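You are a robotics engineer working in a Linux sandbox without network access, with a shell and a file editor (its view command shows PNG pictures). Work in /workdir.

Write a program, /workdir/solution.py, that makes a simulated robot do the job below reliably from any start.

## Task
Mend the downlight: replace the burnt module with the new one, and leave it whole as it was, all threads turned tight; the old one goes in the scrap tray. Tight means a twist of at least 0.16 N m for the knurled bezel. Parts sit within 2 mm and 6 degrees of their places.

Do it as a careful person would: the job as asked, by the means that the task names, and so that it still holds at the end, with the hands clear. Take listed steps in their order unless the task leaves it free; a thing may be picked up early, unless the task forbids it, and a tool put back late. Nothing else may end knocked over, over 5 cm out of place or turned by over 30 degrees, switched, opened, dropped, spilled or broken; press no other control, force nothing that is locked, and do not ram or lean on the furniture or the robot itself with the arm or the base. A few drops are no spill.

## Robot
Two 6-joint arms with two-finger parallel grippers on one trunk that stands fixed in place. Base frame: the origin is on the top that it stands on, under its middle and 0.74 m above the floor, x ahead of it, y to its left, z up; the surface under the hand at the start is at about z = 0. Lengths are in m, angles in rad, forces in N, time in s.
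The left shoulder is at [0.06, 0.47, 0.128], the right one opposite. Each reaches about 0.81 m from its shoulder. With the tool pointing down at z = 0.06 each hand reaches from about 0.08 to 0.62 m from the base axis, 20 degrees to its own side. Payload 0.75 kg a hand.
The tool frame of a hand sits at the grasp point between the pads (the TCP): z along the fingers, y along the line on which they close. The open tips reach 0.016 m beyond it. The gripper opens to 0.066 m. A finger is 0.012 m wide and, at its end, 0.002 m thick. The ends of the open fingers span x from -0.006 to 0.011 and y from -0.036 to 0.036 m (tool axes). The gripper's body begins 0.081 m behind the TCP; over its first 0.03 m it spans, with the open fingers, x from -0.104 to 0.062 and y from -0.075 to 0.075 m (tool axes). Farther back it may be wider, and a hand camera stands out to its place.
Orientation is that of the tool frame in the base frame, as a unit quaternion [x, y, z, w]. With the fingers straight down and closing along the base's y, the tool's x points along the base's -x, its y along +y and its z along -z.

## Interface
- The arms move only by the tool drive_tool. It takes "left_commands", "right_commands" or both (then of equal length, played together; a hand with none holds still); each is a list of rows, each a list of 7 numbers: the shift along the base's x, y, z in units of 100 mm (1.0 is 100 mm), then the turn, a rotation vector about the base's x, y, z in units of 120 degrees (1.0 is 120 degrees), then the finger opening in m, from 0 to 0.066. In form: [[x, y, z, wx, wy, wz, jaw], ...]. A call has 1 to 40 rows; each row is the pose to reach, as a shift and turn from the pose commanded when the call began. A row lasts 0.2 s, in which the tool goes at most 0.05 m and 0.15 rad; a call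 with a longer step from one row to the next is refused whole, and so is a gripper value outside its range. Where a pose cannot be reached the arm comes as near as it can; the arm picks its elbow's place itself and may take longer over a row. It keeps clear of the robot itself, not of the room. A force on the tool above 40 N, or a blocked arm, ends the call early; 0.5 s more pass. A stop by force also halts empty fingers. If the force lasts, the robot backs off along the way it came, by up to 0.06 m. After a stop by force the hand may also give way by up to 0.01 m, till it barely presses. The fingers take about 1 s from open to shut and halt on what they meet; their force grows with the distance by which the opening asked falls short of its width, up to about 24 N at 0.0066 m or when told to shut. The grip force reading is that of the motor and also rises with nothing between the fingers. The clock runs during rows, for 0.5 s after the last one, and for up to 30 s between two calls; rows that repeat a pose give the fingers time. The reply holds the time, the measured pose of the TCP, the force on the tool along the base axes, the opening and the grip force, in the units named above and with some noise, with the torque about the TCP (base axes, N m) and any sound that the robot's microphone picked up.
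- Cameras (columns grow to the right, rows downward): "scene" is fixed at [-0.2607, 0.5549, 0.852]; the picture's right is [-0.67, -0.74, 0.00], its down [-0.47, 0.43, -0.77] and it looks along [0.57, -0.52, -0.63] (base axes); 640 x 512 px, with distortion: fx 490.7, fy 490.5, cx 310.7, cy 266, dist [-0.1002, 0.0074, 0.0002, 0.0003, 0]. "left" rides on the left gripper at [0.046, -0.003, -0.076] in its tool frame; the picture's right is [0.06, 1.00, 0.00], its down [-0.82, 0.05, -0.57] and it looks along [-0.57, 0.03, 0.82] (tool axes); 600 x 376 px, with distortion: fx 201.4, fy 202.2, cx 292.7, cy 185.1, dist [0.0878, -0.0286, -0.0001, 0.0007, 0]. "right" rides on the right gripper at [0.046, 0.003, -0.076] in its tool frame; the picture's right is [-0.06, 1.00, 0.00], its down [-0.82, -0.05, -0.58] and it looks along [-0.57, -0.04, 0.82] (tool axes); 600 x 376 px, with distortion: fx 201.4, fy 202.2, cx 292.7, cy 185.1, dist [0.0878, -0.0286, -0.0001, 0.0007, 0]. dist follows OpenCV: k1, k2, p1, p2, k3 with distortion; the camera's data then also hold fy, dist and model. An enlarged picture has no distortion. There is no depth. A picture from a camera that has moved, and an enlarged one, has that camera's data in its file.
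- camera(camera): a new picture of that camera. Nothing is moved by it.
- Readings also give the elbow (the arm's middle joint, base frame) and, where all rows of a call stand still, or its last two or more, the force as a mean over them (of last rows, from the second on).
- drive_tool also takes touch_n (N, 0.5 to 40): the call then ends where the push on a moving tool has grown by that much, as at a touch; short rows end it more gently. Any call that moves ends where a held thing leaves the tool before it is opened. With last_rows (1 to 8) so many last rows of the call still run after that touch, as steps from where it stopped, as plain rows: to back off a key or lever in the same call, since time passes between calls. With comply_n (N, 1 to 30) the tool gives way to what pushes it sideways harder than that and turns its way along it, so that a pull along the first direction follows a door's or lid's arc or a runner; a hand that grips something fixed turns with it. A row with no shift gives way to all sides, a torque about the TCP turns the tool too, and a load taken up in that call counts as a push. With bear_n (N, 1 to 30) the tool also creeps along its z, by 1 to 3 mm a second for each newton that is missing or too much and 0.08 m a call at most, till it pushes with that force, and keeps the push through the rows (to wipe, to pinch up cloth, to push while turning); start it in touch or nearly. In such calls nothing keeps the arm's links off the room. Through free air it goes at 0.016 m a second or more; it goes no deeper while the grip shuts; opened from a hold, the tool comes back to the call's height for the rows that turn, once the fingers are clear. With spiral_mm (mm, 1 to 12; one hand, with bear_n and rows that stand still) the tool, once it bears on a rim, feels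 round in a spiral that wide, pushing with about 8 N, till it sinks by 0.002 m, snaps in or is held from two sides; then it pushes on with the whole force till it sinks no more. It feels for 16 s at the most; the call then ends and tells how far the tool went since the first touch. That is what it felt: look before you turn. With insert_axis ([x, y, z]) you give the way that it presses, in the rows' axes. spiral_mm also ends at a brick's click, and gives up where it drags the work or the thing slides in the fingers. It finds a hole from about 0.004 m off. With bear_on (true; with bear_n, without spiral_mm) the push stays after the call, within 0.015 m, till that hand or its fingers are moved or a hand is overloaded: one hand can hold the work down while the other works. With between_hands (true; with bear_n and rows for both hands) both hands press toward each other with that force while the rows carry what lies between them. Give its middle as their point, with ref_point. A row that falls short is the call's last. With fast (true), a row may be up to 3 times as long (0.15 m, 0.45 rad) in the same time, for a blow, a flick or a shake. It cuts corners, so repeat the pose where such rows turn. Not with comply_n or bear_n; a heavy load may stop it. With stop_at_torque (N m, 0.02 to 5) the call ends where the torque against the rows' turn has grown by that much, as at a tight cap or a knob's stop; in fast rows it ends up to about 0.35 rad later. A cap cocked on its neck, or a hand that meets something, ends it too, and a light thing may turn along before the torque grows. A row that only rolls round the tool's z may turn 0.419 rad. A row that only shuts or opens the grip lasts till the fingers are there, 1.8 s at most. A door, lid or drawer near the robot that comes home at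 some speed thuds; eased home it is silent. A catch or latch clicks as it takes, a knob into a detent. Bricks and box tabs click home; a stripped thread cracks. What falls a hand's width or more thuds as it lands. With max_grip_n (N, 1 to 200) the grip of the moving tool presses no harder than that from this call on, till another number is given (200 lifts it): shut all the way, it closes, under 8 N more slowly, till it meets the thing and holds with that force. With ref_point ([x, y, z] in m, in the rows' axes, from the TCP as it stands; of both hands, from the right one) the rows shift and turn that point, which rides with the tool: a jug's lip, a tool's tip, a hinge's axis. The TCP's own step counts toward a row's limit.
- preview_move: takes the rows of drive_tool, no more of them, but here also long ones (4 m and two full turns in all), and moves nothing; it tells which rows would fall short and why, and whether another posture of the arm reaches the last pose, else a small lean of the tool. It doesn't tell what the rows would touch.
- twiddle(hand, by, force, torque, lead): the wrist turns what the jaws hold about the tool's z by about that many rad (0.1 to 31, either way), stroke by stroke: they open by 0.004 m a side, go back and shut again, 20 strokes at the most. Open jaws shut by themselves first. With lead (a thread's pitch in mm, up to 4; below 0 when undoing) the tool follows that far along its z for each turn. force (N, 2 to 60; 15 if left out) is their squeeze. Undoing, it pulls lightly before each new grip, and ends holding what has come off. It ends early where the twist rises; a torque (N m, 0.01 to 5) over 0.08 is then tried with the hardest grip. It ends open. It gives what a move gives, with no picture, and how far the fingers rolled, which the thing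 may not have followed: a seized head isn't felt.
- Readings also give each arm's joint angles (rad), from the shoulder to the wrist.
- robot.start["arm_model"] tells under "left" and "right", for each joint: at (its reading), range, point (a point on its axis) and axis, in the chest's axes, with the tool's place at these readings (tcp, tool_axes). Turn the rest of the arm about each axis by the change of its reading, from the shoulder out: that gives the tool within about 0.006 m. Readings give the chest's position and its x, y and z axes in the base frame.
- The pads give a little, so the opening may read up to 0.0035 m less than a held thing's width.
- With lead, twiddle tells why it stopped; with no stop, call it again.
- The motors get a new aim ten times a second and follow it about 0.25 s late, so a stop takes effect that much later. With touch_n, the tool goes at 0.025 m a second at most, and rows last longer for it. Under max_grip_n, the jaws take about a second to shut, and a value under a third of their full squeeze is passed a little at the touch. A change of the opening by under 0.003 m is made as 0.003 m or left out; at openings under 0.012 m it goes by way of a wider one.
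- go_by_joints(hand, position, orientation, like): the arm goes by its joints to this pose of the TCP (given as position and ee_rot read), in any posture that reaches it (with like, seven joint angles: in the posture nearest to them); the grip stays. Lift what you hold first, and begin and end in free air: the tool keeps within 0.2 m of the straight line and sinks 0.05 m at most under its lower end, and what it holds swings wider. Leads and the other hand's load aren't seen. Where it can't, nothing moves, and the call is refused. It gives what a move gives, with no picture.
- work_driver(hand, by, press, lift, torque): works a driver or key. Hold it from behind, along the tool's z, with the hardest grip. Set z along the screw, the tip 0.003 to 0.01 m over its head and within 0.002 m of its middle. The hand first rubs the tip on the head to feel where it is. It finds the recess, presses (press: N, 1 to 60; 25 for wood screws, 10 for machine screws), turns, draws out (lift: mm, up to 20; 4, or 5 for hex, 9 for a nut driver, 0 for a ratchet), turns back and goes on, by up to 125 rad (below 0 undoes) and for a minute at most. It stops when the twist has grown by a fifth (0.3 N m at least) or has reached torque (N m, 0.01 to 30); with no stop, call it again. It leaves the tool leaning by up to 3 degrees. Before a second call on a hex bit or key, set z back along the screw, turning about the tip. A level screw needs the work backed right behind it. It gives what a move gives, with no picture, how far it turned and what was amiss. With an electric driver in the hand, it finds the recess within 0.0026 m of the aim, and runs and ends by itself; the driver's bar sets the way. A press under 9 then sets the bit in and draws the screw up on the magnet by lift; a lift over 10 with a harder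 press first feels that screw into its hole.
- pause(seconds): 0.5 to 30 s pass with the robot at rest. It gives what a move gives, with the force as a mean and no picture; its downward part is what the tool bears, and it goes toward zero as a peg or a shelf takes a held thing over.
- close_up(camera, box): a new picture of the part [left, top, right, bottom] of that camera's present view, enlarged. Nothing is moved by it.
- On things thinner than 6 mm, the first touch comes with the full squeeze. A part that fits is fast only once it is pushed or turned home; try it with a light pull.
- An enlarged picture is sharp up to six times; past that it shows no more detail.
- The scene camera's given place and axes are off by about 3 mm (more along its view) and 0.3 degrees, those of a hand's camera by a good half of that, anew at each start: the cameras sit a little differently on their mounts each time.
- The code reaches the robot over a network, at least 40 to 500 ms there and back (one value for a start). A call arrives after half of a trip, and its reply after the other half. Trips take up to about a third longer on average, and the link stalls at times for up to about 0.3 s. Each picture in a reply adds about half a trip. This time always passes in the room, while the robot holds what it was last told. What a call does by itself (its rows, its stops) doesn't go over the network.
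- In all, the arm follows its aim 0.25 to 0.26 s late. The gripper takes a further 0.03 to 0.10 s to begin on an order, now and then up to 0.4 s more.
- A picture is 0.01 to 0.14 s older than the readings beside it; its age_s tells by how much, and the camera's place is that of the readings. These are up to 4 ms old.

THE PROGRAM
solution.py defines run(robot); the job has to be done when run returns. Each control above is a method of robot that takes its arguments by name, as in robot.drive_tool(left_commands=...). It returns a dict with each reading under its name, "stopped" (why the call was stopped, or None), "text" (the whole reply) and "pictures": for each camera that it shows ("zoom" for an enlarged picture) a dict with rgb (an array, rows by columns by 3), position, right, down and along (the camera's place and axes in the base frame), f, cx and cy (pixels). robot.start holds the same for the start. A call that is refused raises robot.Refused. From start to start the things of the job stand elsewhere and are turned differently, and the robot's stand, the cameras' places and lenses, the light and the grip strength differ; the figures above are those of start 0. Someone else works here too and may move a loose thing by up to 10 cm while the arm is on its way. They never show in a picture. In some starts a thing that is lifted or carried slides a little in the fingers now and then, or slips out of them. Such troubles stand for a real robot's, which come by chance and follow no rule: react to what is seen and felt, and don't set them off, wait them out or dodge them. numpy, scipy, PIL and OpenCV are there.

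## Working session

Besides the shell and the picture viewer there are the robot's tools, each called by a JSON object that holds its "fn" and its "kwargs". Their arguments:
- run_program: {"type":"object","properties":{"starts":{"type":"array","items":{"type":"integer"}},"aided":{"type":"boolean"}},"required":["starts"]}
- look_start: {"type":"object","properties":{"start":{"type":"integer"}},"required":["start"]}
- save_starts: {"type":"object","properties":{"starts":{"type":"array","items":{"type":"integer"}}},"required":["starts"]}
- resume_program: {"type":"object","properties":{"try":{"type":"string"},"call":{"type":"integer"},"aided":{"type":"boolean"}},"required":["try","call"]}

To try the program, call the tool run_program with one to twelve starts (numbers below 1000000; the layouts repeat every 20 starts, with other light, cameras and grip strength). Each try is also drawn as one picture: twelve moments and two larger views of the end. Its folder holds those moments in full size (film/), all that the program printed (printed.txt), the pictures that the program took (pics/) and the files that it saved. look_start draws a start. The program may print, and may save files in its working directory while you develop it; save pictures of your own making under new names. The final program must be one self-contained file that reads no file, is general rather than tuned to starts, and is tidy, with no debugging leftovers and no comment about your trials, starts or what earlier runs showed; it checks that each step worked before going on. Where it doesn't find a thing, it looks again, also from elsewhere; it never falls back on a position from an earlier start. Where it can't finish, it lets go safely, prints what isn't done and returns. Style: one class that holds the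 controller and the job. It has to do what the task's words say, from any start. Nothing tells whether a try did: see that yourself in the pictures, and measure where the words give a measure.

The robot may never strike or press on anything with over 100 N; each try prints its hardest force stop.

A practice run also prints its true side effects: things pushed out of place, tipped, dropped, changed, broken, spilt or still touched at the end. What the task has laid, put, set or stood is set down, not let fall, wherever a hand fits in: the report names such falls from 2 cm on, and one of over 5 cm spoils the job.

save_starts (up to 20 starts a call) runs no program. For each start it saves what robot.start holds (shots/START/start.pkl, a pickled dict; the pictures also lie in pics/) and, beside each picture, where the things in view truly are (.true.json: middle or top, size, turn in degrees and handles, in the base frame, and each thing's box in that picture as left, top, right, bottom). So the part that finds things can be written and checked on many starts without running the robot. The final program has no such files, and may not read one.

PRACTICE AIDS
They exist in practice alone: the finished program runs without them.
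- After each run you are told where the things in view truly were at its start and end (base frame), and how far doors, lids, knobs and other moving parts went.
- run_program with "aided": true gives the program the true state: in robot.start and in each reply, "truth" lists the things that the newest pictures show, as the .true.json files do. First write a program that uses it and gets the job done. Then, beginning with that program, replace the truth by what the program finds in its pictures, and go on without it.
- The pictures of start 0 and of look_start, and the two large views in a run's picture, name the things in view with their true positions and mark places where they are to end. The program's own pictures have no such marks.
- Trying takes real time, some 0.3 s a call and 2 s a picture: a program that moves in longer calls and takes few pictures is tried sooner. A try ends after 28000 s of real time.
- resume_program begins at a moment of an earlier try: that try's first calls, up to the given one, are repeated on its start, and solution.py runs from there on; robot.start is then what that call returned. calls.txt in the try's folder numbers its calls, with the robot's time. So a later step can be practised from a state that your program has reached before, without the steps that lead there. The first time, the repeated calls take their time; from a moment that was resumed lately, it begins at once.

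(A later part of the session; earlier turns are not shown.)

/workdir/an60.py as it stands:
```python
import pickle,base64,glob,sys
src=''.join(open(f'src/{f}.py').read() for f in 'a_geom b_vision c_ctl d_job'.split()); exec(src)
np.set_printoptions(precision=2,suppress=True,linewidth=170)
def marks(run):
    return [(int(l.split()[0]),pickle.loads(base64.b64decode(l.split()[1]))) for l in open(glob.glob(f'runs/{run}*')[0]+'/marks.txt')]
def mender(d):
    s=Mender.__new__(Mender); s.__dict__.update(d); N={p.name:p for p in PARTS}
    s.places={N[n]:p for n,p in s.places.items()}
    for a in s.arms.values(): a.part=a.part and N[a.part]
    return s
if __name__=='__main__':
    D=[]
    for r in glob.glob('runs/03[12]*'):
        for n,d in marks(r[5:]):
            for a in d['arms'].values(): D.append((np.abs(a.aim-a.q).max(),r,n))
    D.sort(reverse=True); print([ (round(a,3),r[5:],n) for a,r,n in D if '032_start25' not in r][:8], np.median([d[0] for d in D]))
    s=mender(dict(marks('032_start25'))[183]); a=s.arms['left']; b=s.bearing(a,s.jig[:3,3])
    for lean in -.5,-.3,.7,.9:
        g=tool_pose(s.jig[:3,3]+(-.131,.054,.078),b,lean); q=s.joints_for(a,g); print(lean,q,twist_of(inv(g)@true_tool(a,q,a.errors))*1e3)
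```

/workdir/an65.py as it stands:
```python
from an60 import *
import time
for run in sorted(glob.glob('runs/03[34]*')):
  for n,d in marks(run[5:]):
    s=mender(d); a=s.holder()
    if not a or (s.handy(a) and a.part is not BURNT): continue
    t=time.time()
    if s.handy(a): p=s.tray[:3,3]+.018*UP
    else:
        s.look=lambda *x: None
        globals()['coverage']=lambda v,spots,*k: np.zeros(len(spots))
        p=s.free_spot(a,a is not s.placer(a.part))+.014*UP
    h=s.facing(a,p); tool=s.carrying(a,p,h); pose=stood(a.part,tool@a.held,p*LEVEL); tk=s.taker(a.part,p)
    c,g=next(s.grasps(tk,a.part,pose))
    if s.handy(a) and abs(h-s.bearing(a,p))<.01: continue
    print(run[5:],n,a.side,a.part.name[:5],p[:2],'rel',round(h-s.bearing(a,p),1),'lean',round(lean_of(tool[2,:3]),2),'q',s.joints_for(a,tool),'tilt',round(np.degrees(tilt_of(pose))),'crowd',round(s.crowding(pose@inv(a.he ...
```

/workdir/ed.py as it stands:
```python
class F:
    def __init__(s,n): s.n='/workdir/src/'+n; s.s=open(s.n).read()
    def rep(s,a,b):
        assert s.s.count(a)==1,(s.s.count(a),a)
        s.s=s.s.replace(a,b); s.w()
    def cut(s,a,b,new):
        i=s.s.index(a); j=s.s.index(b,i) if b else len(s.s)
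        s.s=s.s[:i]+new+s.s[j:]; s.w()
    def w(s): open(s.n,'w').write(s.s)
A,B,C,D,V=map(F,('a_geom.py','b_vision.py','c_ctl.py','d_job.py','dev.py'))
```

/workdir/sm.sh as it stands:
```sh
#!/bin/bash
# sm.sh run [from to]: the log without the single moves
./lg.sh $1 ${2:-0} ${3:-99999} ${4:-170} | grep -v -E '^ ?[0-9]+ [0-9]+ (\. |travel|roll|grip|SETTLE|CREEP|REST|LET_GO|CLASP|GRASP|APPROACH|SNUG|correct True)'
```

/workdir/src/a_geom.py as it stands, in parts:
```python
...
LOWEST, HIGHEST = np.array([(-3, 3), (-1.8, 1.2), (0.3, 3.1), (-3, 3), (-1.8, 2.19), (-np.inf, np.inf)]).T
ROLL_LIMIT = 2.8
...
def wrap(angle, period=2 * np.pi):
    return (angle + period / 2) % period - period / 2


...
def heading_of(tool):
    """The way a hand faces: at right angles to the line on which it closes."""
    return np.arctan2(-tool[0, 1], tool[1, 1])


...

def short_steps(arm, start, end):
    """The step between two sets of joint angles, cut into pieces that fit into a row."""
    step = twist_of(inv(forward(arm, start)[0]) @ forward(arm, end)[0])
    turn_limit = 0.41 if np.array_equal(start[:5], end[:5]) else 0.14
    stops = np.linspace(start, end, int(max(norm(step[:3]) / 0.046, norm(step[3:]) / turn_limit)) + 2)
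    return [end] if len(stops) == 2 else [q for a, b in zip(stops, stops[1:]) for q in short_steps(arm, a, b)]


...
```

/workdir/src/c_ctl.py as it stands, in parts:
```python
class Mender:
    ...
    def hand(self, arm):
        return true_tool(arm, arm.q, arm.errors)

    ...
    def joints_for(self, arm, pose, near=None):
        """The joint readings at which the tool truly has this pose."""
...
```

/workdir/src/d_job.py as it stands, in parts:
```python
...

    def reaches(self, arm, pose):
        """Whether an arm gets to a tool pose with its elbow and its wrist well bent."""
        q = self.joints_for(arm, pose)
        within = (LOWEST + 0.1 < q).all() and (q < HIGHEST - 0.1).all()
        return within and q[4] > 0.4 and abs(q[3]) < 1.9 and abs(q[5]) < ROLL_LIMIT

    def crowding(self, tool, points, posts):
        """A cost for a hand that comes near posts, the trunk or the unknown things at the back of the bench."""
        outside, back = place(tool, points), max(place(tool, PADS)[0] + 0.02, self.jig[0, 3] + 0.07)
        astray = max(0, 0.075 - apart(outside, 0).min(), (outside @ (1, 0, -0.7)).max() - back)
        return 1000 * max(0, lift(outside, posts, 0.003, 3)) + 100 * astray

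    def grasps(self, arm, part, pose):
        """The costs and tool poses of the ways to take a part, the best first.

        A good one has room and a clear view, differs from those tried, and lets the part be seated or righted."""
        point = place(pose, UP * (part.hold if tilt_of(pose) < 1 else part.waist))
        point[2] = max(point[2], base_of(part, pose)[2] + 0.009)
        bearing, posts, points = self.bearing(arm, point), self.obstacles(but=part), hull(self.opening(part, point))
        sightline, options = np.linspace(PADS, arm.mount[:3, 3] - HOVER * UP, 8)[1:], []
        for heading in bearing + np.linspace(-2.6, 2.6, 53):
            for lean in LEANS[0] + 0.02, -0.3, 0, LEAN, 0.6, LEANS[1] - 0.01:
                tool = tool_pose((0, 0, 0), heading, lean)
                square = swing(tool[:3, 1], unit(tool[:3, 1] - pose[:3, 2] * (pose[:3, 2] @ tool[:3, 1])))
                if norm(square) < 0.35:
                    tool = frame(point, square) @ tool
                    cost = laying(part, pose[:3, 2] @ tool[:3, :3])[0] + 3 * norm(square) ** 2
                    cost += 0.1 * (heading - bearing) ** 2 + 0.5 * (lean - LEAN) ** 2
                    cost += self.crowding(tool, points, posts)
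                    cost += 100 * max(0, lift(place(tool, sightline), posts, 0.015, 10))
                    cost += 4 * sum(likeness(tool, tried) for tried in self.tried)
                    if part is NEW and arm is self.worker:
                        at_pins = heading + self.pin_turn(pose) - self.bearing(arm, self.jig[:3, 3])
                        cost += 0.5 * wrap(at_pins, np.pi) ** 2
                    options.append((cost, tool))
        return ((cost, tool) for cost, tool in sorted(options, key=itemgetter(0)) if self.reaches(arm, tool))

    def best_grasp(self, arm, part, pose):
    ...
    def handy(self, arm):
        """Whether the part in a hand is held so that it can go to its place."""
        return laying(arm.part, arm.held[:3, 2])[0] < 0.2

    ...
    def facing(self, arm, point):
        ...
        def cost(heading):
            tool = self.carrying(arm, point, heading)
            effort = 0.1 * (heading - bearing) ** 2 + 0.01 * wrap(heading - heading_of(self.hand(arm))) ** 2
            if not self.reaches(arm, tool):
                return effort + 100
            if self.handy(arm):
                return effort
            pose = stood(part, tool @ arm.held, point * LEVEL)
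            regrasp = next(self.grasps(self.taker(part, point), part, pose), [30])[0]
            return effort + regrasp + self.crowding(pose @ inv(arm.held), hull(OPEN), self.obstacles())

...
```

```bash
cd /workdir; sed -i "s/globals()\['coverage'\]=/import an60; an60.coverage=/" an65.py; python an65.py 2>&1 | head -120
```

```text
033_start22 225 left burnt [0.27 0.19] rel 0.4 lean 0.6 q [-1.13 -0.05  2.48  0.99  0.4  -1.52] tilt 0 crowd 8.6 next left 0.09 0.0 0.1
033_start22 227 left burnt [0.27 0.19] rel 0.4 lean 0.6 q [-1.13 -0.05  2.48  0.99  0.4  -1.52] tilt 0 crowd 8.6 next left 0.09 0.0 0.1
033_start27 187 right burnt [0.34 0.  ] rel 0.4 lean -0.27 q [ 1.07  1.09  0.44 -0.12  1.87 -0.42] tilt 0 crowd 0 next left 0.0 0.25 1.5
033_start27 191 right burnt [0.34 0.  ] rel 0.4 lean -0.27 q [ 1.07  1.09  0.44 -0.12  1.87 -0.42] tilt 0 crowd 0 next left 0.0 0.25 1.8
033_start31 189 left new m [0.28 0.14] rel -2.4 lean 0.97 q [-0.74  0.85  1.17 -0.52  1.96  2.67] tilt 0 crowd 1.3 next left 0.01 0.25 1.3
033_start31 193 left new m [0.28 0.14] rel -2.4 lean 0.97 q [-0.74  0.85  1.17 -0.52  1.96  2.67] tilt 0 crowd 1.3 next left 0.01 0.25 1.7
033_start32 285 left new m [0.13 0.21] rel 0.0 lean 0.26 q [-1.22 -0.19  2.51 -0.06  0.61  0.14] tilt 179 crowd 0 next left 3.87 -0.7 2.4
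033_start32 322 left new m [0.13 0.21] rel -0.4 lean 0.89 q [-0.69 -0.17  2.82 -1.69  0.77  2.52] tilt 90 crowd 0 next left 1.31 -0.7 0.9
033_start32 327 left new m [0.13 0.21] rel -0.4 lean 0.89 q [-0.69 -0.17  2.82 -1.69  0.77  2.52] tilt 90 crowd 0 next left 1.31 -0.7 0.8
033_start32 413 left new m [0.13 0.21] rel 0.8 lean 0.87 q [-1.83  0.    2.7   1.41  0.89 -2.55] tilt 0 crowd 5.3 next left 0.01 0.25 1.3
033_start33 353 left refle [0.14 0.2 ] rel -0.4 lean 0.25 q [-1.19 -0.19  2.45 -0.2   0.63  0.6 ] tilt 90 crowd 0 next left 0.85 -0.7 0.7
033_start33 386 left refle [0.14 0.2 ] rel -0.4 lean -0.6 q [-1.39  0.36  1.89  0.14  1.44  0.2 ] tilt 0 crowd 0.0 next left 0.0 0.25 1.7
033_start33 447 left lens [0.14 0.2 ] rel -0.4 lean 0.88 q [-0.82 -0.21  2.84 -1.8   0.61  2.46] tilt 90 crowd 0 next left 0.85 -0.7 0.6
033_start33 452 left lens [0.14 0.2 ] rel -0.4 lean 0.88 q [-0.82 -0.21  2.84 -1.8   0.61  2.46] tilt 90 crowd 0 next left 0.85 -0.7 0.6
033_start33 493 left lens [0.14 0.2 ] rel 0.4 lean 0.87 q [-1.72 -0.12  2.83  1.89  0.62 -2.63] tilt 0 crowd 0 next left 0.0 0.25 1.5
033_start33 498 left lens [0.14 0.2 ] rel 0.4 lean 0.87 q [-1.72 -0.12  2.83  1.89  0.62 -2.63] tilt 0 crowd 0 next left 0.0 0.25 1.6
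033_start35 385 left bezel [0.13 0.2 ] rel -0.4 lean 0.88 q [-0.83 -0.24  2.82 -1.81  0.61  2.41] tilt 90 crowd 0 next left 0.85 -0.7 0.9
033_start35 390 left bezel [0.13 0.2 ] rel -0.4 lean 0.88 q [-0.83 -0.24  2.82 -1.81  0.61  2.41] tilt 90 crowd 0 next left 0.85 -0.7 0.8
033_start35 432 left bezel [0.13 0.2 ] rel -0.4 lean 0.88 q [-0.82 -0.23  2.82 -1.8   0.62  2.41] tilt 0 crowd 0 next left 0.0 0.25 1.5
033_start55 509 left lens [0.13 0.2 ] rel -0.4 lean 0.89 q [-0.81 -0.25  2.87 -1.83  0.64  2.47] tilt 90 crowd 0 next left 0.85 -0.7 0.7
033_start55 514 left lens [0.13 0.2 ] rel -0.4 lean 0.89 q [-0.81 -0.25  2.87 -1.83  0.64  2.47] tilt 90 crowd 0 next left 0.85 -0.7 0.6
034_start36 192 left burnt [0.15 0.2 ] rel 0.4 lean 0.77 q [-1.61 -0.27  2.82  1.63  0.45 -2.3 ] tilt 90 crowd 0 next left 0.01 0.25 0.8
034_start36 196 left burnt [0.15 0.2 ] rel 0.4 lean 0.77 q [-1.61 -0.27  2.82  1.63  0.45 -2.3 ] tilt 90 crowd 0 next left 0.01 0.25 0.7
034_start38 271 left burnt [0.14 0.2 ] rel -0.8 lean 0.97 q [-0.61  0.1   2.66 -1.43  1.    2.67] tilt 180 crowd 0 next left 0.0 0.25 2.0
034_start40 255 right refle [ 0.34 -0.36] rel 0.8 lean 0.86 q [-0.22  0.05  2.6   1.36  0.84 -2.51] tilt 0 crowd 1.0 next right 0.0 0.25 1.6
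034_start40 259 right refle [ 0.34 -0.36] rel 0.8 lean 0.86 q [-0.22  0.05  2.6   1.36  0.84 -2.51] tilt 0 crowd 1.0 next right 0.0 0.25 1.3
034_start40 310 right refle [ 0.34 -0.36] rel 1.2 lean -0.59 q [ 0.67  0.25  2.07 -0.44  1.22 -0.66] tilt 0 crowd 0 next right 0.0 0.25 1.7
034_start40 315 right refle [ 0.34 -0.36] rel 1.2 lean -0.59 q [ 0.67  0.25  2.07 -0.44  1.22 -0.66] tilt 0 crowd 0 next right 0.0 0.25 1.6
034_start40 371 right lens [ 0.34 -0.36] rel 1.2 lean 0.87 q [-0.23  0.15  2.36  1.    1.1  -2.48] tilt 90 crowd 0 next right 0.98 -0.7 0.8
034_start40 402 right lens [ 0.34 -0.36] rel 0.8 lean 0.88 q [-0.23  0.06  2.6   1.38  0.85 -2.53] tilt 0 crowd 1.1 next right 0.0 0.25 1.2
034_start42 203 left burnt [0.25 0.18] rel -0.4 lean 0.6 q [-0.79 -0.04  2.48 -1.11  0.4   1.54] tilt 0 crowd 35.7 next left 14.74 0.25 0.2
034_start42 207 left burnt [0.25 0.18] rel -0.4 lean 0.6 q [-0.79 -0.04  2.48 -1.11  0.4   1.54] tilt 0 crowd 35.7 next left 14.74 0.25 0.2
034_start42 239 left burnt [0.25 0.18] rel 0.4 lean 0.61 q [-1.19 -0.05  2.48  1.02  0.4  -1.56] tilt 180 crowd 45.0 next left 14.16 0.25 0.2
034_start42 243 left burnt [0.26 0.19] rel -0.4 lean 0.61 q [-0.74 -0.06  2.49 -1.13  0.4   1.56] tilt 180 crowd 34.3 next left 0.24 -0.0 0.1
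034_start42 252 left burnt [0.26 0.19] rel -0.4 lean 0.61 q [-0.74 -0.05  2.49 -1.13  0.4   1.56] tilt 180 crowd 34.0 next left 0.24 -0.0 0.2
034_start42 395 left refle [0.24 0.04] rel -1.2 lean 0.25 q [-1.07  0.44  1.59 -0.32  1.08  1.43] tilt 90 crowd 0 next right 1.01 0.97 0.8
034_start42 431 right refle [ 0.24 -0.31] rel 0.8 lean 0.25 q [ 0.57 -0.26  2.52  0.25  0.72 -1.16] tilt 90 crowd 0 next right 1.05 0.97 0.9
034_start42 459 right refle [ 0.24 -0.31] rel 0.8 lean 0.26 q [ 0.57 -0.25  2.52  0.27  0.72 -1.17] tilt 90 crowd 0 next right 0.9 -0.7 0.9
034_start42 484 right refle [ 0.24 -0.31] rel 0.8 lean 0.26 q [ 0.57 -0.26  2.53  0.26  0.71 -1.16] tilt 90 crowd 0 next right 0.9 -0.7 1.0
034_start42 511 right refle [ 0.24 -0.31] rel 0.8 lean 0.26 q [ 0.56 -0.26  2.53  0.27  0.71 -1.17] tilt 90 crowd 0 next right 0.9 -0.7 0.8
034_start42 547 right refle [ 0.24 -0.31] rel 0.8 lean 0.26 q [ 0.56 -0.25  2.52  0.27  0.73 -1.18] tilt 90 crowd 0 next right 1.05 0.97 1.0
034_start42 573 right refle [ 0.24 -0.31] rel 0.8 lean 0.25 q [ 0.57 -0.26  2.52  0.26  0.72 -1.16] tilt 90 crowd 0 next right 1.05 0.97 1.1
034_start42 599 right refle [ 0.24 -0.31] rel 0.8 lean 0.25 q [ 0.57 -0.26  2.52  0.26  0.71 -1.16] tilt 90 crowd 0 next right 0.9 -0.7 1.1
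034_start42 627 right refle [ 0.24 -0.31] rel 0.8 lean 0.25 q [ 0.57 -0.26  2.52  0.26  0.72 -1.16] tilt 90 crowd 0 next right 1.05 0.97 1.2
034_start42 653 right refle [ 0.24 -0.31] rel 0.8 lean 0.25 q [ 0.57 -0.26  2.52  0.26  0.71 -1.16] tilt 90 crowd 0 next right 1.05 0.97 1.1
034_start42 681 right refle [ 0.24 -0.31] rel 0.8 lean 0.26 q [ 0.56 -0.26  2.52  0.27  0.72 -1.18] tilt 90 crowd 0 next right 0.9 -0.7 1.1
034_start42 708 right refle [ 0.24 -0.31] rel 0.8 lean 0.25 q [ 0.57 -0.26  2.53  0.25  0.71 -1.15] tilt 90 crowd 0 next right 1.05 0.97 1.2
034_start42 735 right refle [ 0.24 -0.31] rel 0.8 lean 0.26 q [ 0.57 -0.27  2.53  0.26  0.71 -1.16] tilt 90 crowd 0 next right 0.9 -0.7 1.0
034_start42 762 right refle [ 0.24 -0.31] rel 0.8 lean 0.22 q [ 0.57 -0.25  2.51  0.22  0.75 -1.12] tilt 90 crowd 0 next right 1.05 0.97 1.1
034_start42 788 right refle [ 0.24 -0.31] rel 0.8 lean 0.23 q [ 0.58 -0.26  2.52  0.22  0.73 -1.12] tilt 90 crowd 0 next right 1.05 0.97 0.9
034_start42 817 right refle [ 0.24 -0.31] rel 0.8 lean 0.26 q [ 0.56 -0.26  2.52  0.27  0.71 -1.17] tilt 90 crowd 0 next right 0.9 -0.7 0.9
034_start42 843 right refle [ 0.24 -0.31] rel 0.8 lean 0.25 q [ 0.56 -0.25  2.52  0.27  0.72 -1.17] tilt 90 crowd 0 next right 1.05 0.97 0.8
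034_start42 868 right refle [ 0.24 -0.31] rel 0.8 lean 0.23 q [ 0.57 -0.26  2.52  0.22  0.74 -1.13] tilt 90 crowd 0 next right 1.05 0.97 1.0
034_start42 894 right refle [ 0.24 -0.31] rel 0.8 lean 0.26 q [ 0.57 -0.26  2.52  0.26  0.72 -1.16] tilt 90 crowd 0 next right 0.9 -0.7 0.8
034_start42 922 right refle [ 0.24 -0.31] rel 0.8 lean 0.25 q [ 0.57 -0.27  2.52  0.25  0.72 -1.16] tilt 90 crowd 0 next right 1.05 0.97 0.8
034_start42 949 right refle [ 0.24 -0.31] rel 0.8 lean 0.26 q [ 0.56 -0.26  2.52  0.28  0.71 -1.17] tilt 90 crowd 0 next right 0.9 -0.7 0.8
034_start42 977 right refle [ 0.24 -0.31] rel 0.8 lean 0.22 q [ 0.58 -0.27  2.51  0.21  0.73 -1.11] tilt 90 crowd 0 next right 1.05 0.97 0.8
034_start42 1002 right refle [ 0.24 -0.31] rel 0.8 lean 0.26 q [ 0.57 -0.26  2.52  0.26  0.72 -1.16] tilt 90 crowd 0 next right 0.9 -0.7 0.8
034_start42 1028 right refle [ 0.24 -0.31] rel 0.8 lean 0.26 q [ 0.57 -0.26  2.52  0.26  0.72 -1.16] tilt 90 crowd 0 next right 1.05 0.97 0.9
034_start42 1057 right refle [ 0.24 -0.31] rel 0.8 lean 0.23 q [ 0.57 -0.27  2.52  0.23  0.73 -1.13] tilt 90 crowd 0 next right 1.05 0.97 1.0
034_start42 1083 right refle [ 0.24 -0.31] rel 0.8 lean 0.26 q [ 0.57 -0.27  2.53  0.26  0.71 -1.16] tilt 90 crowd 0 next right 0.9 -0.7 0.9
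034_start42 1110 right refle [ 0.24 -0.31] rel 0.8 lean 0.26 q [ 0.56 -0.26  2.53  0.26  0.71 -1.17] tilt 90 crowd 0 next right 1.05 0.97 1.0
034_start42 1137 right refle [ 0.24 -0.31] rel 0.8 lean 0.26 q [ 0.57 -0.26  2.52  0.27  0.71 -1.17] tilt 90 crowd 0 next right 0.9 -0.7 0.8
034_start42 1164 right refle [ 0.24 -0.31] rel 0.8 lean 0.23 q [ 0.58 -0.26  2.51  0.22  0.74 -1.12] tilt 90 crowd 0 next right 1.05 0.97 1.0
034_start42 1191 right refle [ 0.24 -0.31] rel 0.8 lean 0.26 q [ 0.57 -0.26  2.53  0.27  0.71 -1.17] tilt 90 crowd 0 next right 0.9 -0.7 1.0
034_start42 1221 right refle [ 0.24 -0.31] rel 0.8 lean 0.26 q [ 0.57 -0.26  2.52  0.26  0.71 -1.16] tilt 90 crowd 0 next right 0.9 -0.7 0.9
034_start42 1248 right refle [ 0.24 -0.31] rel 0.8 lean 0.23 q [ 0.58 -0.26  2.51  0.22  0.73 -1.12] tilt 90 crowd 0 next right 1.05 0.97 1.0
034_start42 1273 right refle [ 0.24 -0.31] rel 0.8 lean 0.25 q [ 0.57 -0.26  2.52  0.26  0.72 -1.16] tilt 90 crowd 0 next right 0.9 -0.7 0.9
034_start42 1300 right refle [ 0.24 -0.31] rel 0.8 lean 0.24 q [ 0.57 -0.28  2.53  0.23  0.73 -1.14] tilt 90 crowd 0 next right 1.05 0.97 1.1
034_start44 264 right refle [ 0.28 -0.26] rel 1.2 lean 0.92 q [ 0.19  0.16  2.39  1.06  1.12 -2.51] tilt 90 crowd 0 next right 0.98 -0.7 1.0
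034_start44 297 right refle [ 0.28 -0.26] rel 0.4 lean -0.6 q [ 0.88  0.39  1.84 -0.12  1.49 -0.23] tilt 0 crowd 0 next right 0.0 0.25 2.3
034_start46 211 left burnt [0.26 0.24] rel -0.4 lean 0.6 q [-0.63 -0.16  2.62 -1.1   0.42  1.56] tilt 0 crowd 29.9 next left 0.09 0.0 0.2
034_start50 215 right refle [ 0.21 -0.12] rel 0.0 lean -0.59 q [ 1.18  0.66  1.38 -0.01  1.71  0.02] tilt 0 crowd 0 next right 0.0 0.25 2.1
034_start50 219 right refle [ 0.21 -0.12] rel 0.0 lean -0.59 q [ 1.18  0.66  1.38 -0.01  1.71  0.02] tilt 0 crowd 0 next right 0.0 0.25 2.4
```

```bash
cd /workdir; cat > p2.py <<'E'
from ed import *
D.cut('    def reaches(self','    def crowding(self','')
A.rep('''def short_steps(''','''def is_easy(q):
    """Whether joint angles keep clear of their limits, with the wrist well bent."""
    within = (LOWEST + 0.1 < q).all() and (q < HIGHEST - 0.1).all()
    return within and q[4] > 0.4 and abs(q[3]) < 1.9 and abs(q[5]) < ROLL_LIMIT


def short_steps(''')
D.rep('''if self.reaches(arm, tool))
''','''if is_easy(self.joints_for(arm, tool)))
''')
D.rep('''            effort = 0.1 * (heading - bearing) ** 2 + 0.01 * wrap(heading - heading_of(self.hand(arm))) ** 2
            if not self.reaches(arm, tool):
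                return effort + 100
            if self.handy(arm):
                return effort
''','''            q = self.joints_for(arm, tool)
            effort = 0.1 * (heading - bearing) ** 2 + 0.01 * (q[5] - arm.q[5]) ** 2 * (not self.handy(arm))
            effort += 0.3 * q[3] ** 2 + 2 * max(0, 0.6 - q[4]) + 100 * (not is_easy(q))
            if self.handy(arm) or not is_easy(q):
                return effort
''')
E
python p2.py; python an65.py 2>&1 | grep -v 'start42 [5-9]..\|start42 1...' | head -120
```

```text
033_start22 225 left burnt [0.27 0.19] rel 0.8 lean 0.6 q [-1.25  0.05  2.35  0.89  0.71 -1.85] tilt 0 crowd 0.7 next left 0.09 -0.0 0.2
033_start22 227 left burnt [0.27 0.19] rel 0.8 lean 0.6 q [-1.25  0.05  2.35  0.89  0.71 -1.85] tilt 0 crowd 0.7 next left 0.09 -0.0 0.2
033_start27 187 right burnt [0.34 0.  ] rel 0.4 lean -0.27 q [ 1.07  1.09  0.44 -0.12  1.87 -0.42] tilt 0 crowd 0 next left 0.0 0.25 1.8
033_start27 191 right burnt [0.34 0.  ] rel 0.4 lean -0.27 q [ 1.07  1.09  0.44 -0.12  1.87 -0.42] tilt 0 crowd 0 next left 0.0 0.25 1.8
033_start31 155 left burnt [0.31 0.29] rel 0.4 lean 0.25 q [-0.68 -0.09  2.38  0.12  0.62 -0.58] tilt 0 crowd 1.7 next left 0.09 0.0 0.2
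033_start31 189 left new m [0.28 0.14] rel -2.4 lean 0.97 q [-0.74  0.85  1.17 -0.52  1.96  2.67] tilt 0 crowd 1.3 next left 0.01 0.25 1.8
033_start31 193 left new m [0.28 0.14] rel -2.4 lean 0.97 q [-0.74  0.85  1.17 -0.52  1.96  2.67] tilt 0 crowd 1.3 next left 0.01 0.25 1.9
033_start32 285 left new m [0.13 0.21] rel 0.0 lean 0.26 q [-1.22 -0.19  2.51 -0.06  0.61  0.14] tilt 179 crowd 0 next left 3.87 -0.7 2.2
033_start32 322 left new m [0.13 0.21] rel -1.2 lean 0.89 q [-0.62  0.16  2.37 -0.94  1.22  2.53] tilt 90 crowd 0 next left 1.45 -0.7 0.9
033_start32 327 left new m [0.13 0.21] rel -1.2 lean 0.89 q [-0.62  0.16  2.37 -0.94  1.22  2.53] tilt 90 crowd 0 next left 1.45 -0.7 0.9
033_start32 413 left new m [0.13 0.21] rel -1.6 lean 0.87 q [-0.73  0.32  2.16 -0.73  1.37  2.62] tilt 0 crowd 5.3 next left 0.01 0.25 1.7
033_start33 353 left refle [0.14 0.2 ] rel -0.4 lean 0.25 q [-1.19 -0.19  2.45 -0.2   0.63  0.6 ] tilt 90 crowd 0 next left 0.85 -0.7 0.8
033_start33 386 left refle [0.14 0.2 ] rel -0.4 lean -0.6 q [-1.39  0.36  1.89  0.14  1.44  0.2 ] tilt 0 crowd 0.0 next left 0.0 0.25 1.9
033_start33 447 left lens [0.14 0.2 ] rel -1.2 lean 0.88 q [-0.67  0.12  2.41 -0.98  1.11  2.46] tilt 90 crowd 0 next left 0.98 -0.7 0.8
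033_start33 452 left lens [0.14 0.2 ] rel -1.2 lean 0.88 q [-0.67  0.12  2.41 -0.98  1.11  2.46] tilt 90 crowd 0 next left 0.98 -0.7 0.8
033_start33 493 left lens [0.14 0.2 ] rel -1.6 lean 0.87 q [-0.76  0.29  2.19 -0.76  1.27  2.55] tilt 0 crowd 0 next left 0.0 0.25 1.5
033_start33 498 left lens [0.14 0.2 ] rel -1.6 lean 0.87 q [-0.76  0.29  2.19 -0.76  1.27  2.55] tilt 0 crowd 0 next left 0.0 0.25 1.7
033_start34 155 left burnt [0.37 0.28] rel 0.4 lean 0.25 q [-0.63  0.02  2.27  0.15  0.61 -0.65] tilt 0 crowd 2.6 next left 0.09 -0.0 0.2
033_start35 161 left burnt [0.3  0.29] rel 0.4 lean 0.25 q [-0.7  -0.1   2.4   0.12  0.6  -0.63] tilt 0 crowd 1.5 next left 0.09 0.0 0.2
033_start35 385 left bezel [0.13 0.2 ] rel 0.8 lean 0.88 q [-1.88 -0.07  2.63  1.21  0.89 -2.41] tilt 90 crowd 0 next left 0.9 -0.7 0.8
033_start35 390 left bezel [0.13 0.2 ] rel -1.2 lean 0.88 q [-0.68  0.1   2.39 -1.04  1.13  2.46] tilt 90 crowd 0 next left 0.98 -0.7 0.9
033_start35 432 left bezel [0.13 0.2 ] rel -1.6 lean 0.88 q [-0.77  0.25  2.16 -0.8   1.33  2.52] tilt 0 crowd 0 next left 0.0 0.25 2.1
033_start55 159 left burnt [0.31 0.28] rel 0.4 lean 0.24 q [-0.69 -0.1   2.39  0.11  0.61 -0.61] tilt 0 crowd 1.4 next left 0.09 -0.0 0.2
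033_start55 509 left lens [0.13 0.2 ] rel 0.8 lean 0.89 q [-1.96 -0.06  2.66  1.19  0.92 -2.48] tilt 90 crowd 0 next left 0.9 -0.7 0.7
033_start55 514 left lens [0.13 0.2 ] rel 0.8 lean 0.89 q [-1.96 -0.06  2.66  1.19  0.92 -2.48] tilt 90 crowd 0 next left 0.9 -0.7 0.9
034_start36 154 left burnt [0.34 0.3 ] rel 0.4 lean 0.24 q [-0.62 -0.04  2.33  0.16  0.62 -0.61] tilt 0 crowd 29.2 next left 0.1 -0.0 0.2
034_start36 192 left burnt [0.15 0.2 ] rel 1.2 lean 0.77 q [-1.82  0.05  2.44  0.91  1.01 -2.46] tilt 90 crowd 0 next left 0.13 0.25 0.8
034_start36 196 left burnt [0.15 0.2 ] rel 1.2 lean 0.77 q [-1.82  0.05  2.44  0.91  1.01 -2.46] tilt 90 crowd 0 next left 0.13 0.25 0.8
034_start36 221 left burnt [0.36 0.28] rel 0.4 lean 0.26 q [-0.63  0.02  2.25  0.18  0.62 -0.61] tilt 0 crowd 1.4 next left 0.09 -0.0 0.2
034_start37 153 left burnt [0.35 0.34] rel -0.4 lean 0.25 q [-0.38 -0.02  2.32 -0.15  0.61  0.6 ] tilt 0 crowd 7.8 next left 0.09 -0.0 0.2
034_start38 271 left burnt [0.14 0.2 ] rel -1.6 lean 0.97 q [-0.73  0.36  2.17 -0.8   1.38  2.63] tilt 180 crowd 0 next left 0.0 0.25 1.9
034_start40 255 right refle [ 0.34 -0.36] rel 1.2 lean 0.86 q [-0.22  0.19  2.37  1.02  1.06 -2.51] tilt 0 crowd 1.0 next right 0.0 0.25 1.4
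034_start40 259 right refle [ 0.34 -0.36] rel -1.6 lean 0.86 q [ 0.85  0.31  2.16 -0.73  1.25  2.53] tilt 0 crowd 1.0 next right 0.0 0.25 1.6
034_start40 310 right refle [ 0.34 -0.36] rel 1.2 lean -0.59 q [ 0.67  0.25  2.07 -0.44  1.22 -0.66] tilt 0 crowd 0 next right 0.0 0.25 2.2
034_start40 315 right refle [ 0.34 -0.36] rel 1.2 lean -0.59 q [ 0.67  0.25  2.07 -0.44  1.22 -0.66] tilt 0 crowd 0 next right 0.0 0.25 1.9
034_start40 371 right lens [ 0.34 -0.36] rel 1.2 lean 0.87 q [-0.23  0.15  2.36  1.    1.1  -2.48] tilt 90 crowd 0 next right 0.98 -0.7 1.1
034_start40 402 right lens [ 0.34 -0.36] rel 1.2 lean 0.88 q [-0.22  0.2   2.37  1.03  1.07 -2.52] tilt 0 crowd 1.1 next right 0.0 0.25 1.5
034_start42 203 left burnt [0.25 0.18] rel 1.2 lean 0.6 q [-1.36  0.17  2.18  0.73  0.96 -2.09] tilt 0 crowd 44.8 next left 14.74 0.25 0.2
034_start42 207 left burnt [0.25 0.18] rel 1.2 lean 0.6 q [-1.36  0.17  2.18  0.73  0.96 -2.09] tilt 0 crowd 44.8 next left 14.74 0.25 0.2
034_start42 239 left burnt [0.25 0.18] rel 1.2 lean 0.61 q [-1.35  0.17  2.17  0.73  0.98 -2.08] tilt 180 crowd 45.0 next left 14.18 0.25 0.1
034_start42 243 left burnt [0.26 0.19] rel 1.2 lean 0.61 q [-1.3   0.16  2.19  0.73  0.97 -2.09] tilt 180 crowd 44.0 next left 0.24 -0.0 0.2
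034_start42 252 left burnt [0.26 0.19] rel 1.2 lean 0.61 q [-1.3   0.17  2.19  0.73  0.97 -2.08] tilt 180 crowd 36.9 next left 0.24 -0.0 0.2
034_start42 395 left refle [0.24 0.04] rel -1.2 lean 0.25 q [-1.07  0.44  1.59 -0.32  1.08  1.43] tilt 90 crowd 0 next right 1.01 0.97 1.1
034_start42 431 right refle [ 0.24 -0.31] rel 0.8 lean 0.25 q [ 0.57 -0.26  2.52  0.25  0.72 -1.16] tilt 90 crowd 0 next right 1.05 0.97 1.0
034_start42 459 right refle [ 0.24 -0.31] rel 0.8 lean 0.26 q [ 0.57 -0.25  2.52  0.27  0.72 -1.17] tilt 90 crowd 0 next right 0.9 -0.7 0.8
034_start42 484 right refle [ 0.24 -0.31] rel 0.8 lean 0.26 q [ 0.57 -0.26  2.53  0.26  0.71 -1.16] tilt 90 crowd 0 next right 0.9 -0.7 1.0
034_start44 264 right refle [ 0.28 -0.26] rel 1.2 lean 0.92 q [ 0.19  0.16  2.39  1.06  1.12 -2.51] tilt 90 crowd 0 next right 0.98 -0.7 1.1
034_start44 297 right refle [ 0.28 -0.26] rel 0.4 lean -0.6 q [ 0.88  0.39  1.84 -0.12  1.49 -0.23] tilt 0 crowd 0 next right 0.0 0.25 3.3
034_start46 211 left burnt [0.26 0.24] rel 1.2 lean 0.6 q [-1.25  0.08  2.31  0.76  0.98 -2.15] tilt 0 crowd 2.8 next left 0.09 -0.0 0.2
034_start50 215 right refle [ 0.21 -0.12] rel 0.0 lean -0.59 q [ 1.18  0.66  1.38 -0.01  1.71  0.02] tilt 0 crowd 0 next right 0.0 0.25 2.3
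034_start50 219 right refle [ 0.21 -0.12] rel 0.0 lean -0.59 q [ 1.18  0.66  1.38 -0.01  1.71  0.02] tilt 0 crowd 0 next right 0.0 0.25 1.8
```

```bash
cd /workdir; cat > p3.py <<'E'
from ed import *
D.rep('''            effort = 0.1 * (heading - bearing) ** 2 + 0.01 * (q[5] - arm.q[5]) ** 2 * (not self.handy(arm))
            effort += 0.3 * q[3] ** 2 + 2 * max(0, 0.6 - q[4]) + 100 * (not is_easy(q))
''','''            effort = 0.1 * (heading - bearing) ** 2 + 0.3 * q[3] ** 2 + 100 * (not is_easy(q))
''')
E
python p3.py; python an65.py 2>&1 | grep -v 'start42 [5-9]..\|start42 1...' | head -20; ./sm.sh 034_start40 200 480 | cut -c1-170 | head -90
```

```text
033_start22 225 left burnt [0.27 0.19] rel 0.8 lean 0.6 q [-1.25  0.05  2.35  0.89  0.71 -1.85] tilt 0 crowd 0.7 next left 0.09 -0.0 0.2
033_start22 227 left burnt [0.27 0.19] rel 0.8 lean 0.6 q [-1.25  0.05  2.35  0.89  0.71 -1.85] tilt 0 crowd 0.7 next left 0.09 -0.0 0.2
033_start27 187 right burnt [0.34 0.  ] rel 0.4 lean -0.27 q [ 1.07  1.09  0.44 -0.12  1.87 -0.42] tilt 0 crowd 0 next left 0.0 0.25 1.9
033_start27 191 right burnt [0.34 0.  ] rel 0.4 lean -0.27 q [ 1.07  1.09  0.44 -0.12  1.87 -0.42] tilt 0 crowd 0 next left 0.0 0.25 1.9
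033_start31 189 left new m [0.28 0.14] rel -2.4 lean 0.97 q [-0.74  0.85  1.17 -0.52  1.96  2.67] tilt 0 crowd 1.3 next left 0.01 0.25 1.9
033_start31 193 left new m [0.28 0.14] rel -2.4 lean 0.97 q [-0.74  0.85  1.17 -0.52  1.96  2.67] tilt 0 crowd 1.3 next left 0.01 0.25 2.2
033_start32 285 left new m [0.13 0.21] rel 0.0 lean 0.26 q [-1.22 -0.19  2.51 -0.06  0.61  0.14] tilt 179 crowd 0 next left 3.87 -0.7 3.0
033_start32 322 left new m [0.13 0.21] rel -1.2 lean 0.89 q [-0.62  0.16  2.37 -0.94  1.22  2.53] tilt 90 crowd 0 next left 1.45 -0.7 1.1
033_start32 327 left new m [0.13 0.21] rel -1.2 lean 0.89 q [-0.62  0.16  2.37 -0.94  1.22  2.53] tilt 90 crowd 0 next left 1.45 -0.7 1.1
033_start32 413 left new m [0.13 0.21] rel -1.6 lean 0.87 q [-0.73  0.32  2.16 -0.73  1.37  2.62] tilt 0 crowd 5.3 next left 0.01 0.25 2.3
033_start33 353 left refle [0.14 0.2 ] rel -0.4 lean 0.25 q [-1.19 -0.19  2.45 -0.2   0.63  0.6 ] tilt 90 crowd 0 next left 0.85 -0.7 1.2
033_start33 386 left refle [0.14 0.2 ] rel -0.4 lean -0.6 q [-1.39  0.36  1.89  0.14  1.44  0.2 ] tilt 0 crowd 0.0 next left 0.0 0.25 2.7
033_start33 447 left lens [0.14 0.2 ] rel -1.2 lean 0.88 q [-0.67  0.12  2.41 -0.98  1.11  2.46] tilt 90 crowd 0 next left 0.98 -0.7 1.0
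033_start33 452 left lens [0.14 0.2 ] rel -1.2 lean 0.88 q [-0.67  0.12  2.41 -0.98  1.11  2.46] tilt 90 crowd 0 next left 0.98 -0.7 0.9
033_start33 493 left lens [0.14 0.2 ] rel 1.6 lean 0.87 q [-1.78  0.29  2.18  0.74  1.27 -2.58] tilt 0 crowd 0 next left 0.0 0.25 1.8
033_start33 498 left lens [0.14 0.2 ] rel 1.6 lean 0.87 q [-1.78  0.29  2.18  0.74  1.27 -2.58] tilt 0 crowd 0 next left 0.0 0.25 1.7
033_start35 385 left bezel [0.13 0.2 ] rel 0.8 lean 0.88 q [-1.88 -0.07  2.63  1.21  0.89 -2.41] tilt 90 crowd 0 next left 0.9 -0.7 1.0
033_start35 390 left bezel [0.13 0.2 ] rel 0.8 lean 0.88 q [-1.88 -0.07  2.63  1.21  0.89 -2.41] tilt 90 crowd 0 next left 0.9 -0.7 1.1
033_start35 432 left bezel [0.13 0.2 ] rel 1.2 lean 0.88 q [-1.88  0.1   2.41  0.91  1.11 -2.47] tilt 0 crowd 0 next left 0.0 0.25 2.3
033_start55 509 left lens [0.13 0.2 ] rel 0.8 lean 0.89 q [-1.96 -0.06  2.66  1.19  0.92 -2.48] tilt 90 crowd 0 next left 0.9 -0.7 0.9
202 314 sight right [239.82 -302.2 7.6 ] ['new '] share 0.91 score 171 new module at [234.68 -298.85 -0.61] tilt 0.3 yaw 68.0
210 323 inspect new module at [235.56 -297.81 10.89] tilt 0.5 yaw 66.7 d [0.51 -0.98 -0.34] 0.3
210 323 ==== step {'beze': [240, -151, 26, 0], 'lens': [260, -49, 7, 180], 'refl': [305, -110, 23, 90], 'burn': [362, 144, 11, 0]}
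210 323 SEAT right
213 328 inspect new module at [-2.45 -2.77 80.92] tilt 0.8 yaw 90.0 d [0.06 -0.99 -0.33] 0.1
228 346 REVIEW
230 348 sight right [366.67 -145.33 0. ] ['new '] share 0.82 score 142 new module at [0.05 -0.31 60. ] tilt 0.1 yaw -90.2
230 348 ==== step {'beze': [240, -151, 26, 0], 'lens': [260, -49, 7, 180], 'refl': [305, -110, 23, 90], 'burn': [362, 144, 11, 0], 'new ': [367, -146, 68, 0]}
230 348 TAKE reflector
233 353 sight right [305.5 -109.95 22.53] ['refl'] None
233 353 ==== step {'beze': [240, -151, 26, 0], 'lens': [260, -49, 7, 180], 'burn': [362, 144, 11, 0], 'new ': [367, -146, 68, 0]}
233 353 FIND
233 353 scan scene reflector
235 353 sight scene [300.56 -106.11 0. ] ['refl'] share 0.89 score 133 reflector at [305.45 -109.84 -5.17] tilt 89.8 yaw 107.1
235 353 ==== step {'beze': [240, -151, 26, 0], 'lens': [260, -49, 7, 180], 'burn': [362, 144, 11, 0], 'new ': [367, -146, 68, 0], 'refl': [305, -110, 23, 90]}
235 353 TAKE reflector
237 363 sight right [305.45 -109.84 22.53] ['refl'] share 0.78 score 106 reflector at [301.2 -107.71 -2.33] tilt 91.5 yaw -76.3
241 368 sight right [301.2 -107.71 20.41] ['refl'] share 0.92 score 138 reflector at [300.96 -105.65 -1.13] tilt 89.8 yaw 90.5
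243 376 sight right [300.96 -105.65 21.39] ['refl'] share 0.88 score 129 reflector at [301.16 -105.47 -1.04] tilt 90.1 yaw -68.7
255 390 inspect reflector at [301.47 -106.06 12.18] tilt 90.4 yaw -91.5 d [0.57 -0.32 0.2 ] 0.3
255 390 ==== step {'beze': [240, -151, 26, 0], 'lens': [260, -49, 7, 180], 'burn': [362, 144, 11, 0], 'new ': [367, -146, 68, 0]}
FAULT tumble reflector [-57. 71. 91.]
Trouble: dropped.
259 399 ==== recover {'beze': [240, -151, 26, 0], 'lens': [260, -49, 7, 180], 'burn': [362, 144, 11, 0], 'new ': [367, -146, 68, 0]}
266 408 REVIEW
268 411 sight right [366.67 -145.33 0. ] ['new ', 'refl'] share 0.81 score 141 new module at [0.13 -0.49 60.11] tilt 0.1 yaw -90.2
268 411 ==== step {'beze': [240, -151, 26, 0], 'lens': [260, -49, 7, 180], 'burn': [362, 144, 11, 0], 'new ': [367, -146, 68, 0]}
268 411 FIND
268 411 scan scene reflector
270 411 sight scene [250. -98.12 0. ] ['refl'] share 0.77 score 104 reflector at [243.49 -102.57 -4.09] tilt 90.3 yaw -3.5
270 411 ==== step {'beze': [240, -151, 26, 0], 'lens': [260, -49, 7, 180], 'burn': [362, 144, 11, 0], 'new ': [367, -146, 68, 0], 'refl': [243, -103, 23, 90]}
270 411 TAKE reflector
272 417 sight right [243.49 -102.57 22.54] ['refl'] share 0.89 score 112 reflector at [239.38 -99.21 0.06] tilt 89.8 yaw -176.3
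Trouble: the fingers meet something on their way to the reflector.
275 421 ==== recover {'beze': [240, -151, 26, 0], 'lens': [260, -49, 7, 180], 'burn': [362, 144, 11, 0], 'new ': [367, -146, 68, 0]}
279 426 REVIEW
281 430 sight right [366.67 -145.33 0. ] ['new ', 'refl'] share 0.81 score 140 new module at [0.47 -0.46 60.1 ] tilt 0.1 yaw -90.2
281 430 ==== step {'beze': [240, -151, 26, 0], 'lens': [260, -49, 7, 180], 'burn': [362, 144, 11, 0], 'new ': [367, -146, 68, 0]}
281 430 FIND
281 430 scan scene reflector
283 430 sight scene [246.87 -97.5 0. ] ['refl'] share 0.76 score 101 reflector at [243.77 -103.69 -4.95] tilt 90.2 yaw -7.4
283 430 ==== step {'beze': [240, -151, 26, 0], 'lens': [260, -49, 7, 180], 'burn': [362, 144, 11, 0], 'new ': [367, -146, 68, 0], 'refl': [244, -104, 23, 90]}
283 430 TAKE reflector
285 438 sight right [243.77 -103.69 22.53] ['refl'] share 0.94 score 144 reflector at [239.32 -100.1 -0.26] tilt 90.1 yaw 3.8
Trouble: the fingers meet something on their way to the reflector.
288 442 ==== recover {'beze': [240, -151, 26, 0], 'lens': [260, -49, 7, 180], 'burn': [362, 144, 11, 0], 'new ': [367, -146, 68, 0]}
292 447 REVIEW
294 453 sight right [366.67 -145.33 0. ] ['new ', 'refl'] share 0.80 score 138 new module at [0.44 -0.65 60.15] tilt 0.1 yaw -90.2
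294 453 ==== step {'beze': [240, -151, 26, 0], 'lens': [260, -49, 7, 180], 'burn': [362, 144, 11, 0], 'new ': [367, -146, 68, 0]}
294 453 FIND
294 453 scan scene reflector
296 453 sight scene [245. -97. 0.] ['refl'] share 0.74 score 96 reflector at [243.66 -103.46 -4.78] tilt 90.2 yaw -5.2
296 453 ==== step {'beze': [240, -151, 26, 0], 'lens': [260, -49, 7, 180], 'burn': [362, 144, 11, 0], 'new ': [367, -146, 68, 0], 'refl': [244, -103, 23, 90]}
296 453 TAKE reflector
299 464 sight right [243.66 -103.46 22.54] ['refl'] share 0.92 score 181 reflector at [238.55 -100.29 -0.89] tilt 89.9 yaw -177.2
310 478 inspect reflector at [239.48 -101.28 10.46] tilt 89.8 yaw -136.2 d [0.73 -1.15 -0.39] 0.8
310 478 ==== step {'beze': [240, -151, 26, 0], 'lens': [260, -49, 7, 180], 'burn': [362, 144, 11, 0], 'new ': [367, -146, 68, 0]}
311 478 SET_DOWN right [340. -360. 0.]
315 490 >> ['stopped in row 1 (right hand): the held thing left the tool; the commanded pose is now the measured one']
Trouble: stopped in row 1 (right hand): the held thing left the tool; the commanded pose is now the measured one.
315 490 ==== recover {'beze': [240, -151, 26, 0], 'lens': [260, -49, 7, 180], 'burn': [362, 144, 11, 0], 'new ': [367, -146, 68, 0]}
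322 500 REVIEW
325 506 sight right [366.67 -145.33 0. ] ['new ', 'refl'] share 0.80 score 138 new module at [0.11 -0.55 60.02] tilt 0.1 yaw -90.2
325 506 ==== step {'beze': [240, -151, 26, 0], 'lens': [260, -49, 7, 180], 'burn': [362, 144, 11, 0], 'new ': [367, -146, 68, 0]}
325 506 FIND
325 506 scan scene reflector
327 506 sight scene [349.37 -367.81 0. ] ['refl'] share 0.64 score 73 reflector at [348.13 -366.08 -8.84] tilt 2.8 yaw 0.0
327 506 ==== step {'beze': [240, -151, 26, 0], 'lens': [260, -49, 7, 180], 'burn': [362, 144, 11, 0], 'new ': [367, -146, 68, 0], 'refl': [348, -366, 10, 3]}
327 506 TAKE reflector
329 512 sight right [348.13 -366.08 10.07] ['refl'] share 0.90 score 169 reflector at [342.12 -361.03 -1.04] tilt 0.4 yaw 0.0
338 523 inspect reflector at [341.63 -359.48 12.18] tilt 0.1 yaw -0.2 d [0.46 -0.27 -0.26] 0.3
338 523 ==== step {'beze': [240, -151, 26, 0], 'lens': [260, -49, 7, 180], 'burn': [362, 144, 11, 0], 'new ': [367, -146, 68, 0]}
338 523 SEAT right
341 528 inspect reflector at [0.85 -1.35 88.38] tilt 0.1 yaw 24.9 d [0.23 -0.43 -0.09] 0.1
354 543 REVIEW
356 544 sight right [366.67 -145.33 0. ] ['new ', 'refl'] share 0.86 score 163 reflector at [-0.25 -1. 70.71] tilt 0.1 yaw 0.0
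356 544 ==== step {'beze': [240, -151, 26, 0], 'lens': [260, -49, 7, 180], 'burn': [362, 144, 11, 0], 'new ': [367, -146, 68, 0], 'refl': [366, -146, 80, 0]}
356 544 TAKE lens
359 551 sight right [259.59 -49.32 6.56] ['lens'] share 0.90 score 121 lens at [254.85 -45.36 0.36] tilt 179.4 yaw 0.3
371 566 inspect lens at [255.59 -44.86 12.28] tilt 178.9 yaw 0.3 d [0.76 0.56 -0.41] 0.4
371 566 ==== step {'beze': [240, -151, 26, 0], 'burn': [362, 144, 11, 0], 'new ': [367, -146, 68, 0], 'refl': [366, -146, 80, 0]}
372 566 SET_DOWN right [340. -360. 0.]
386 588 sight right [341.01 -360.1 22.33] ['lens'] share 0.84 score 110 lens at [333.21 -364.56 -1. ] tilt 90.0 yaw -159.0
386 588 ==== step {'beze': [240, -151, 26, 0], 'burn': [362, 144, 11, 0], 'new ': [367, -146, 68, 0], 'refl': [366, -146, 80, 0], 'lens': [333, -365, 23, 90]}
386 588 TAKE lens
390 599 sight right [333.21 -364.55 22.5 ] ['lens'] share 0.84 score 87 lens at [332.67 -363.01 -0.57] tilt 90.2 yaw -63.9
402 615 inspect lens at [332.26 -363.55 11.39] tilt 90.3 yaw -48.0 d [0.01 -0.48 -0.69] 0.3
402 615 ==== step {'beze': [240, -151, 26, 0], 'burn': [362, 144, 11, 0], 'new ': [367, -146, 68, 0], 'refl': [366, -146, 80, 0]}
403 615 SET_DOWN right [270. -350. 0.]
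417 637 sight right [269.98 -349.82 7.27] ['lens'] share 0.90 score 139 lens at [270.23 -350.26 -0.46] tilt 0.3 yaw 0.0
```

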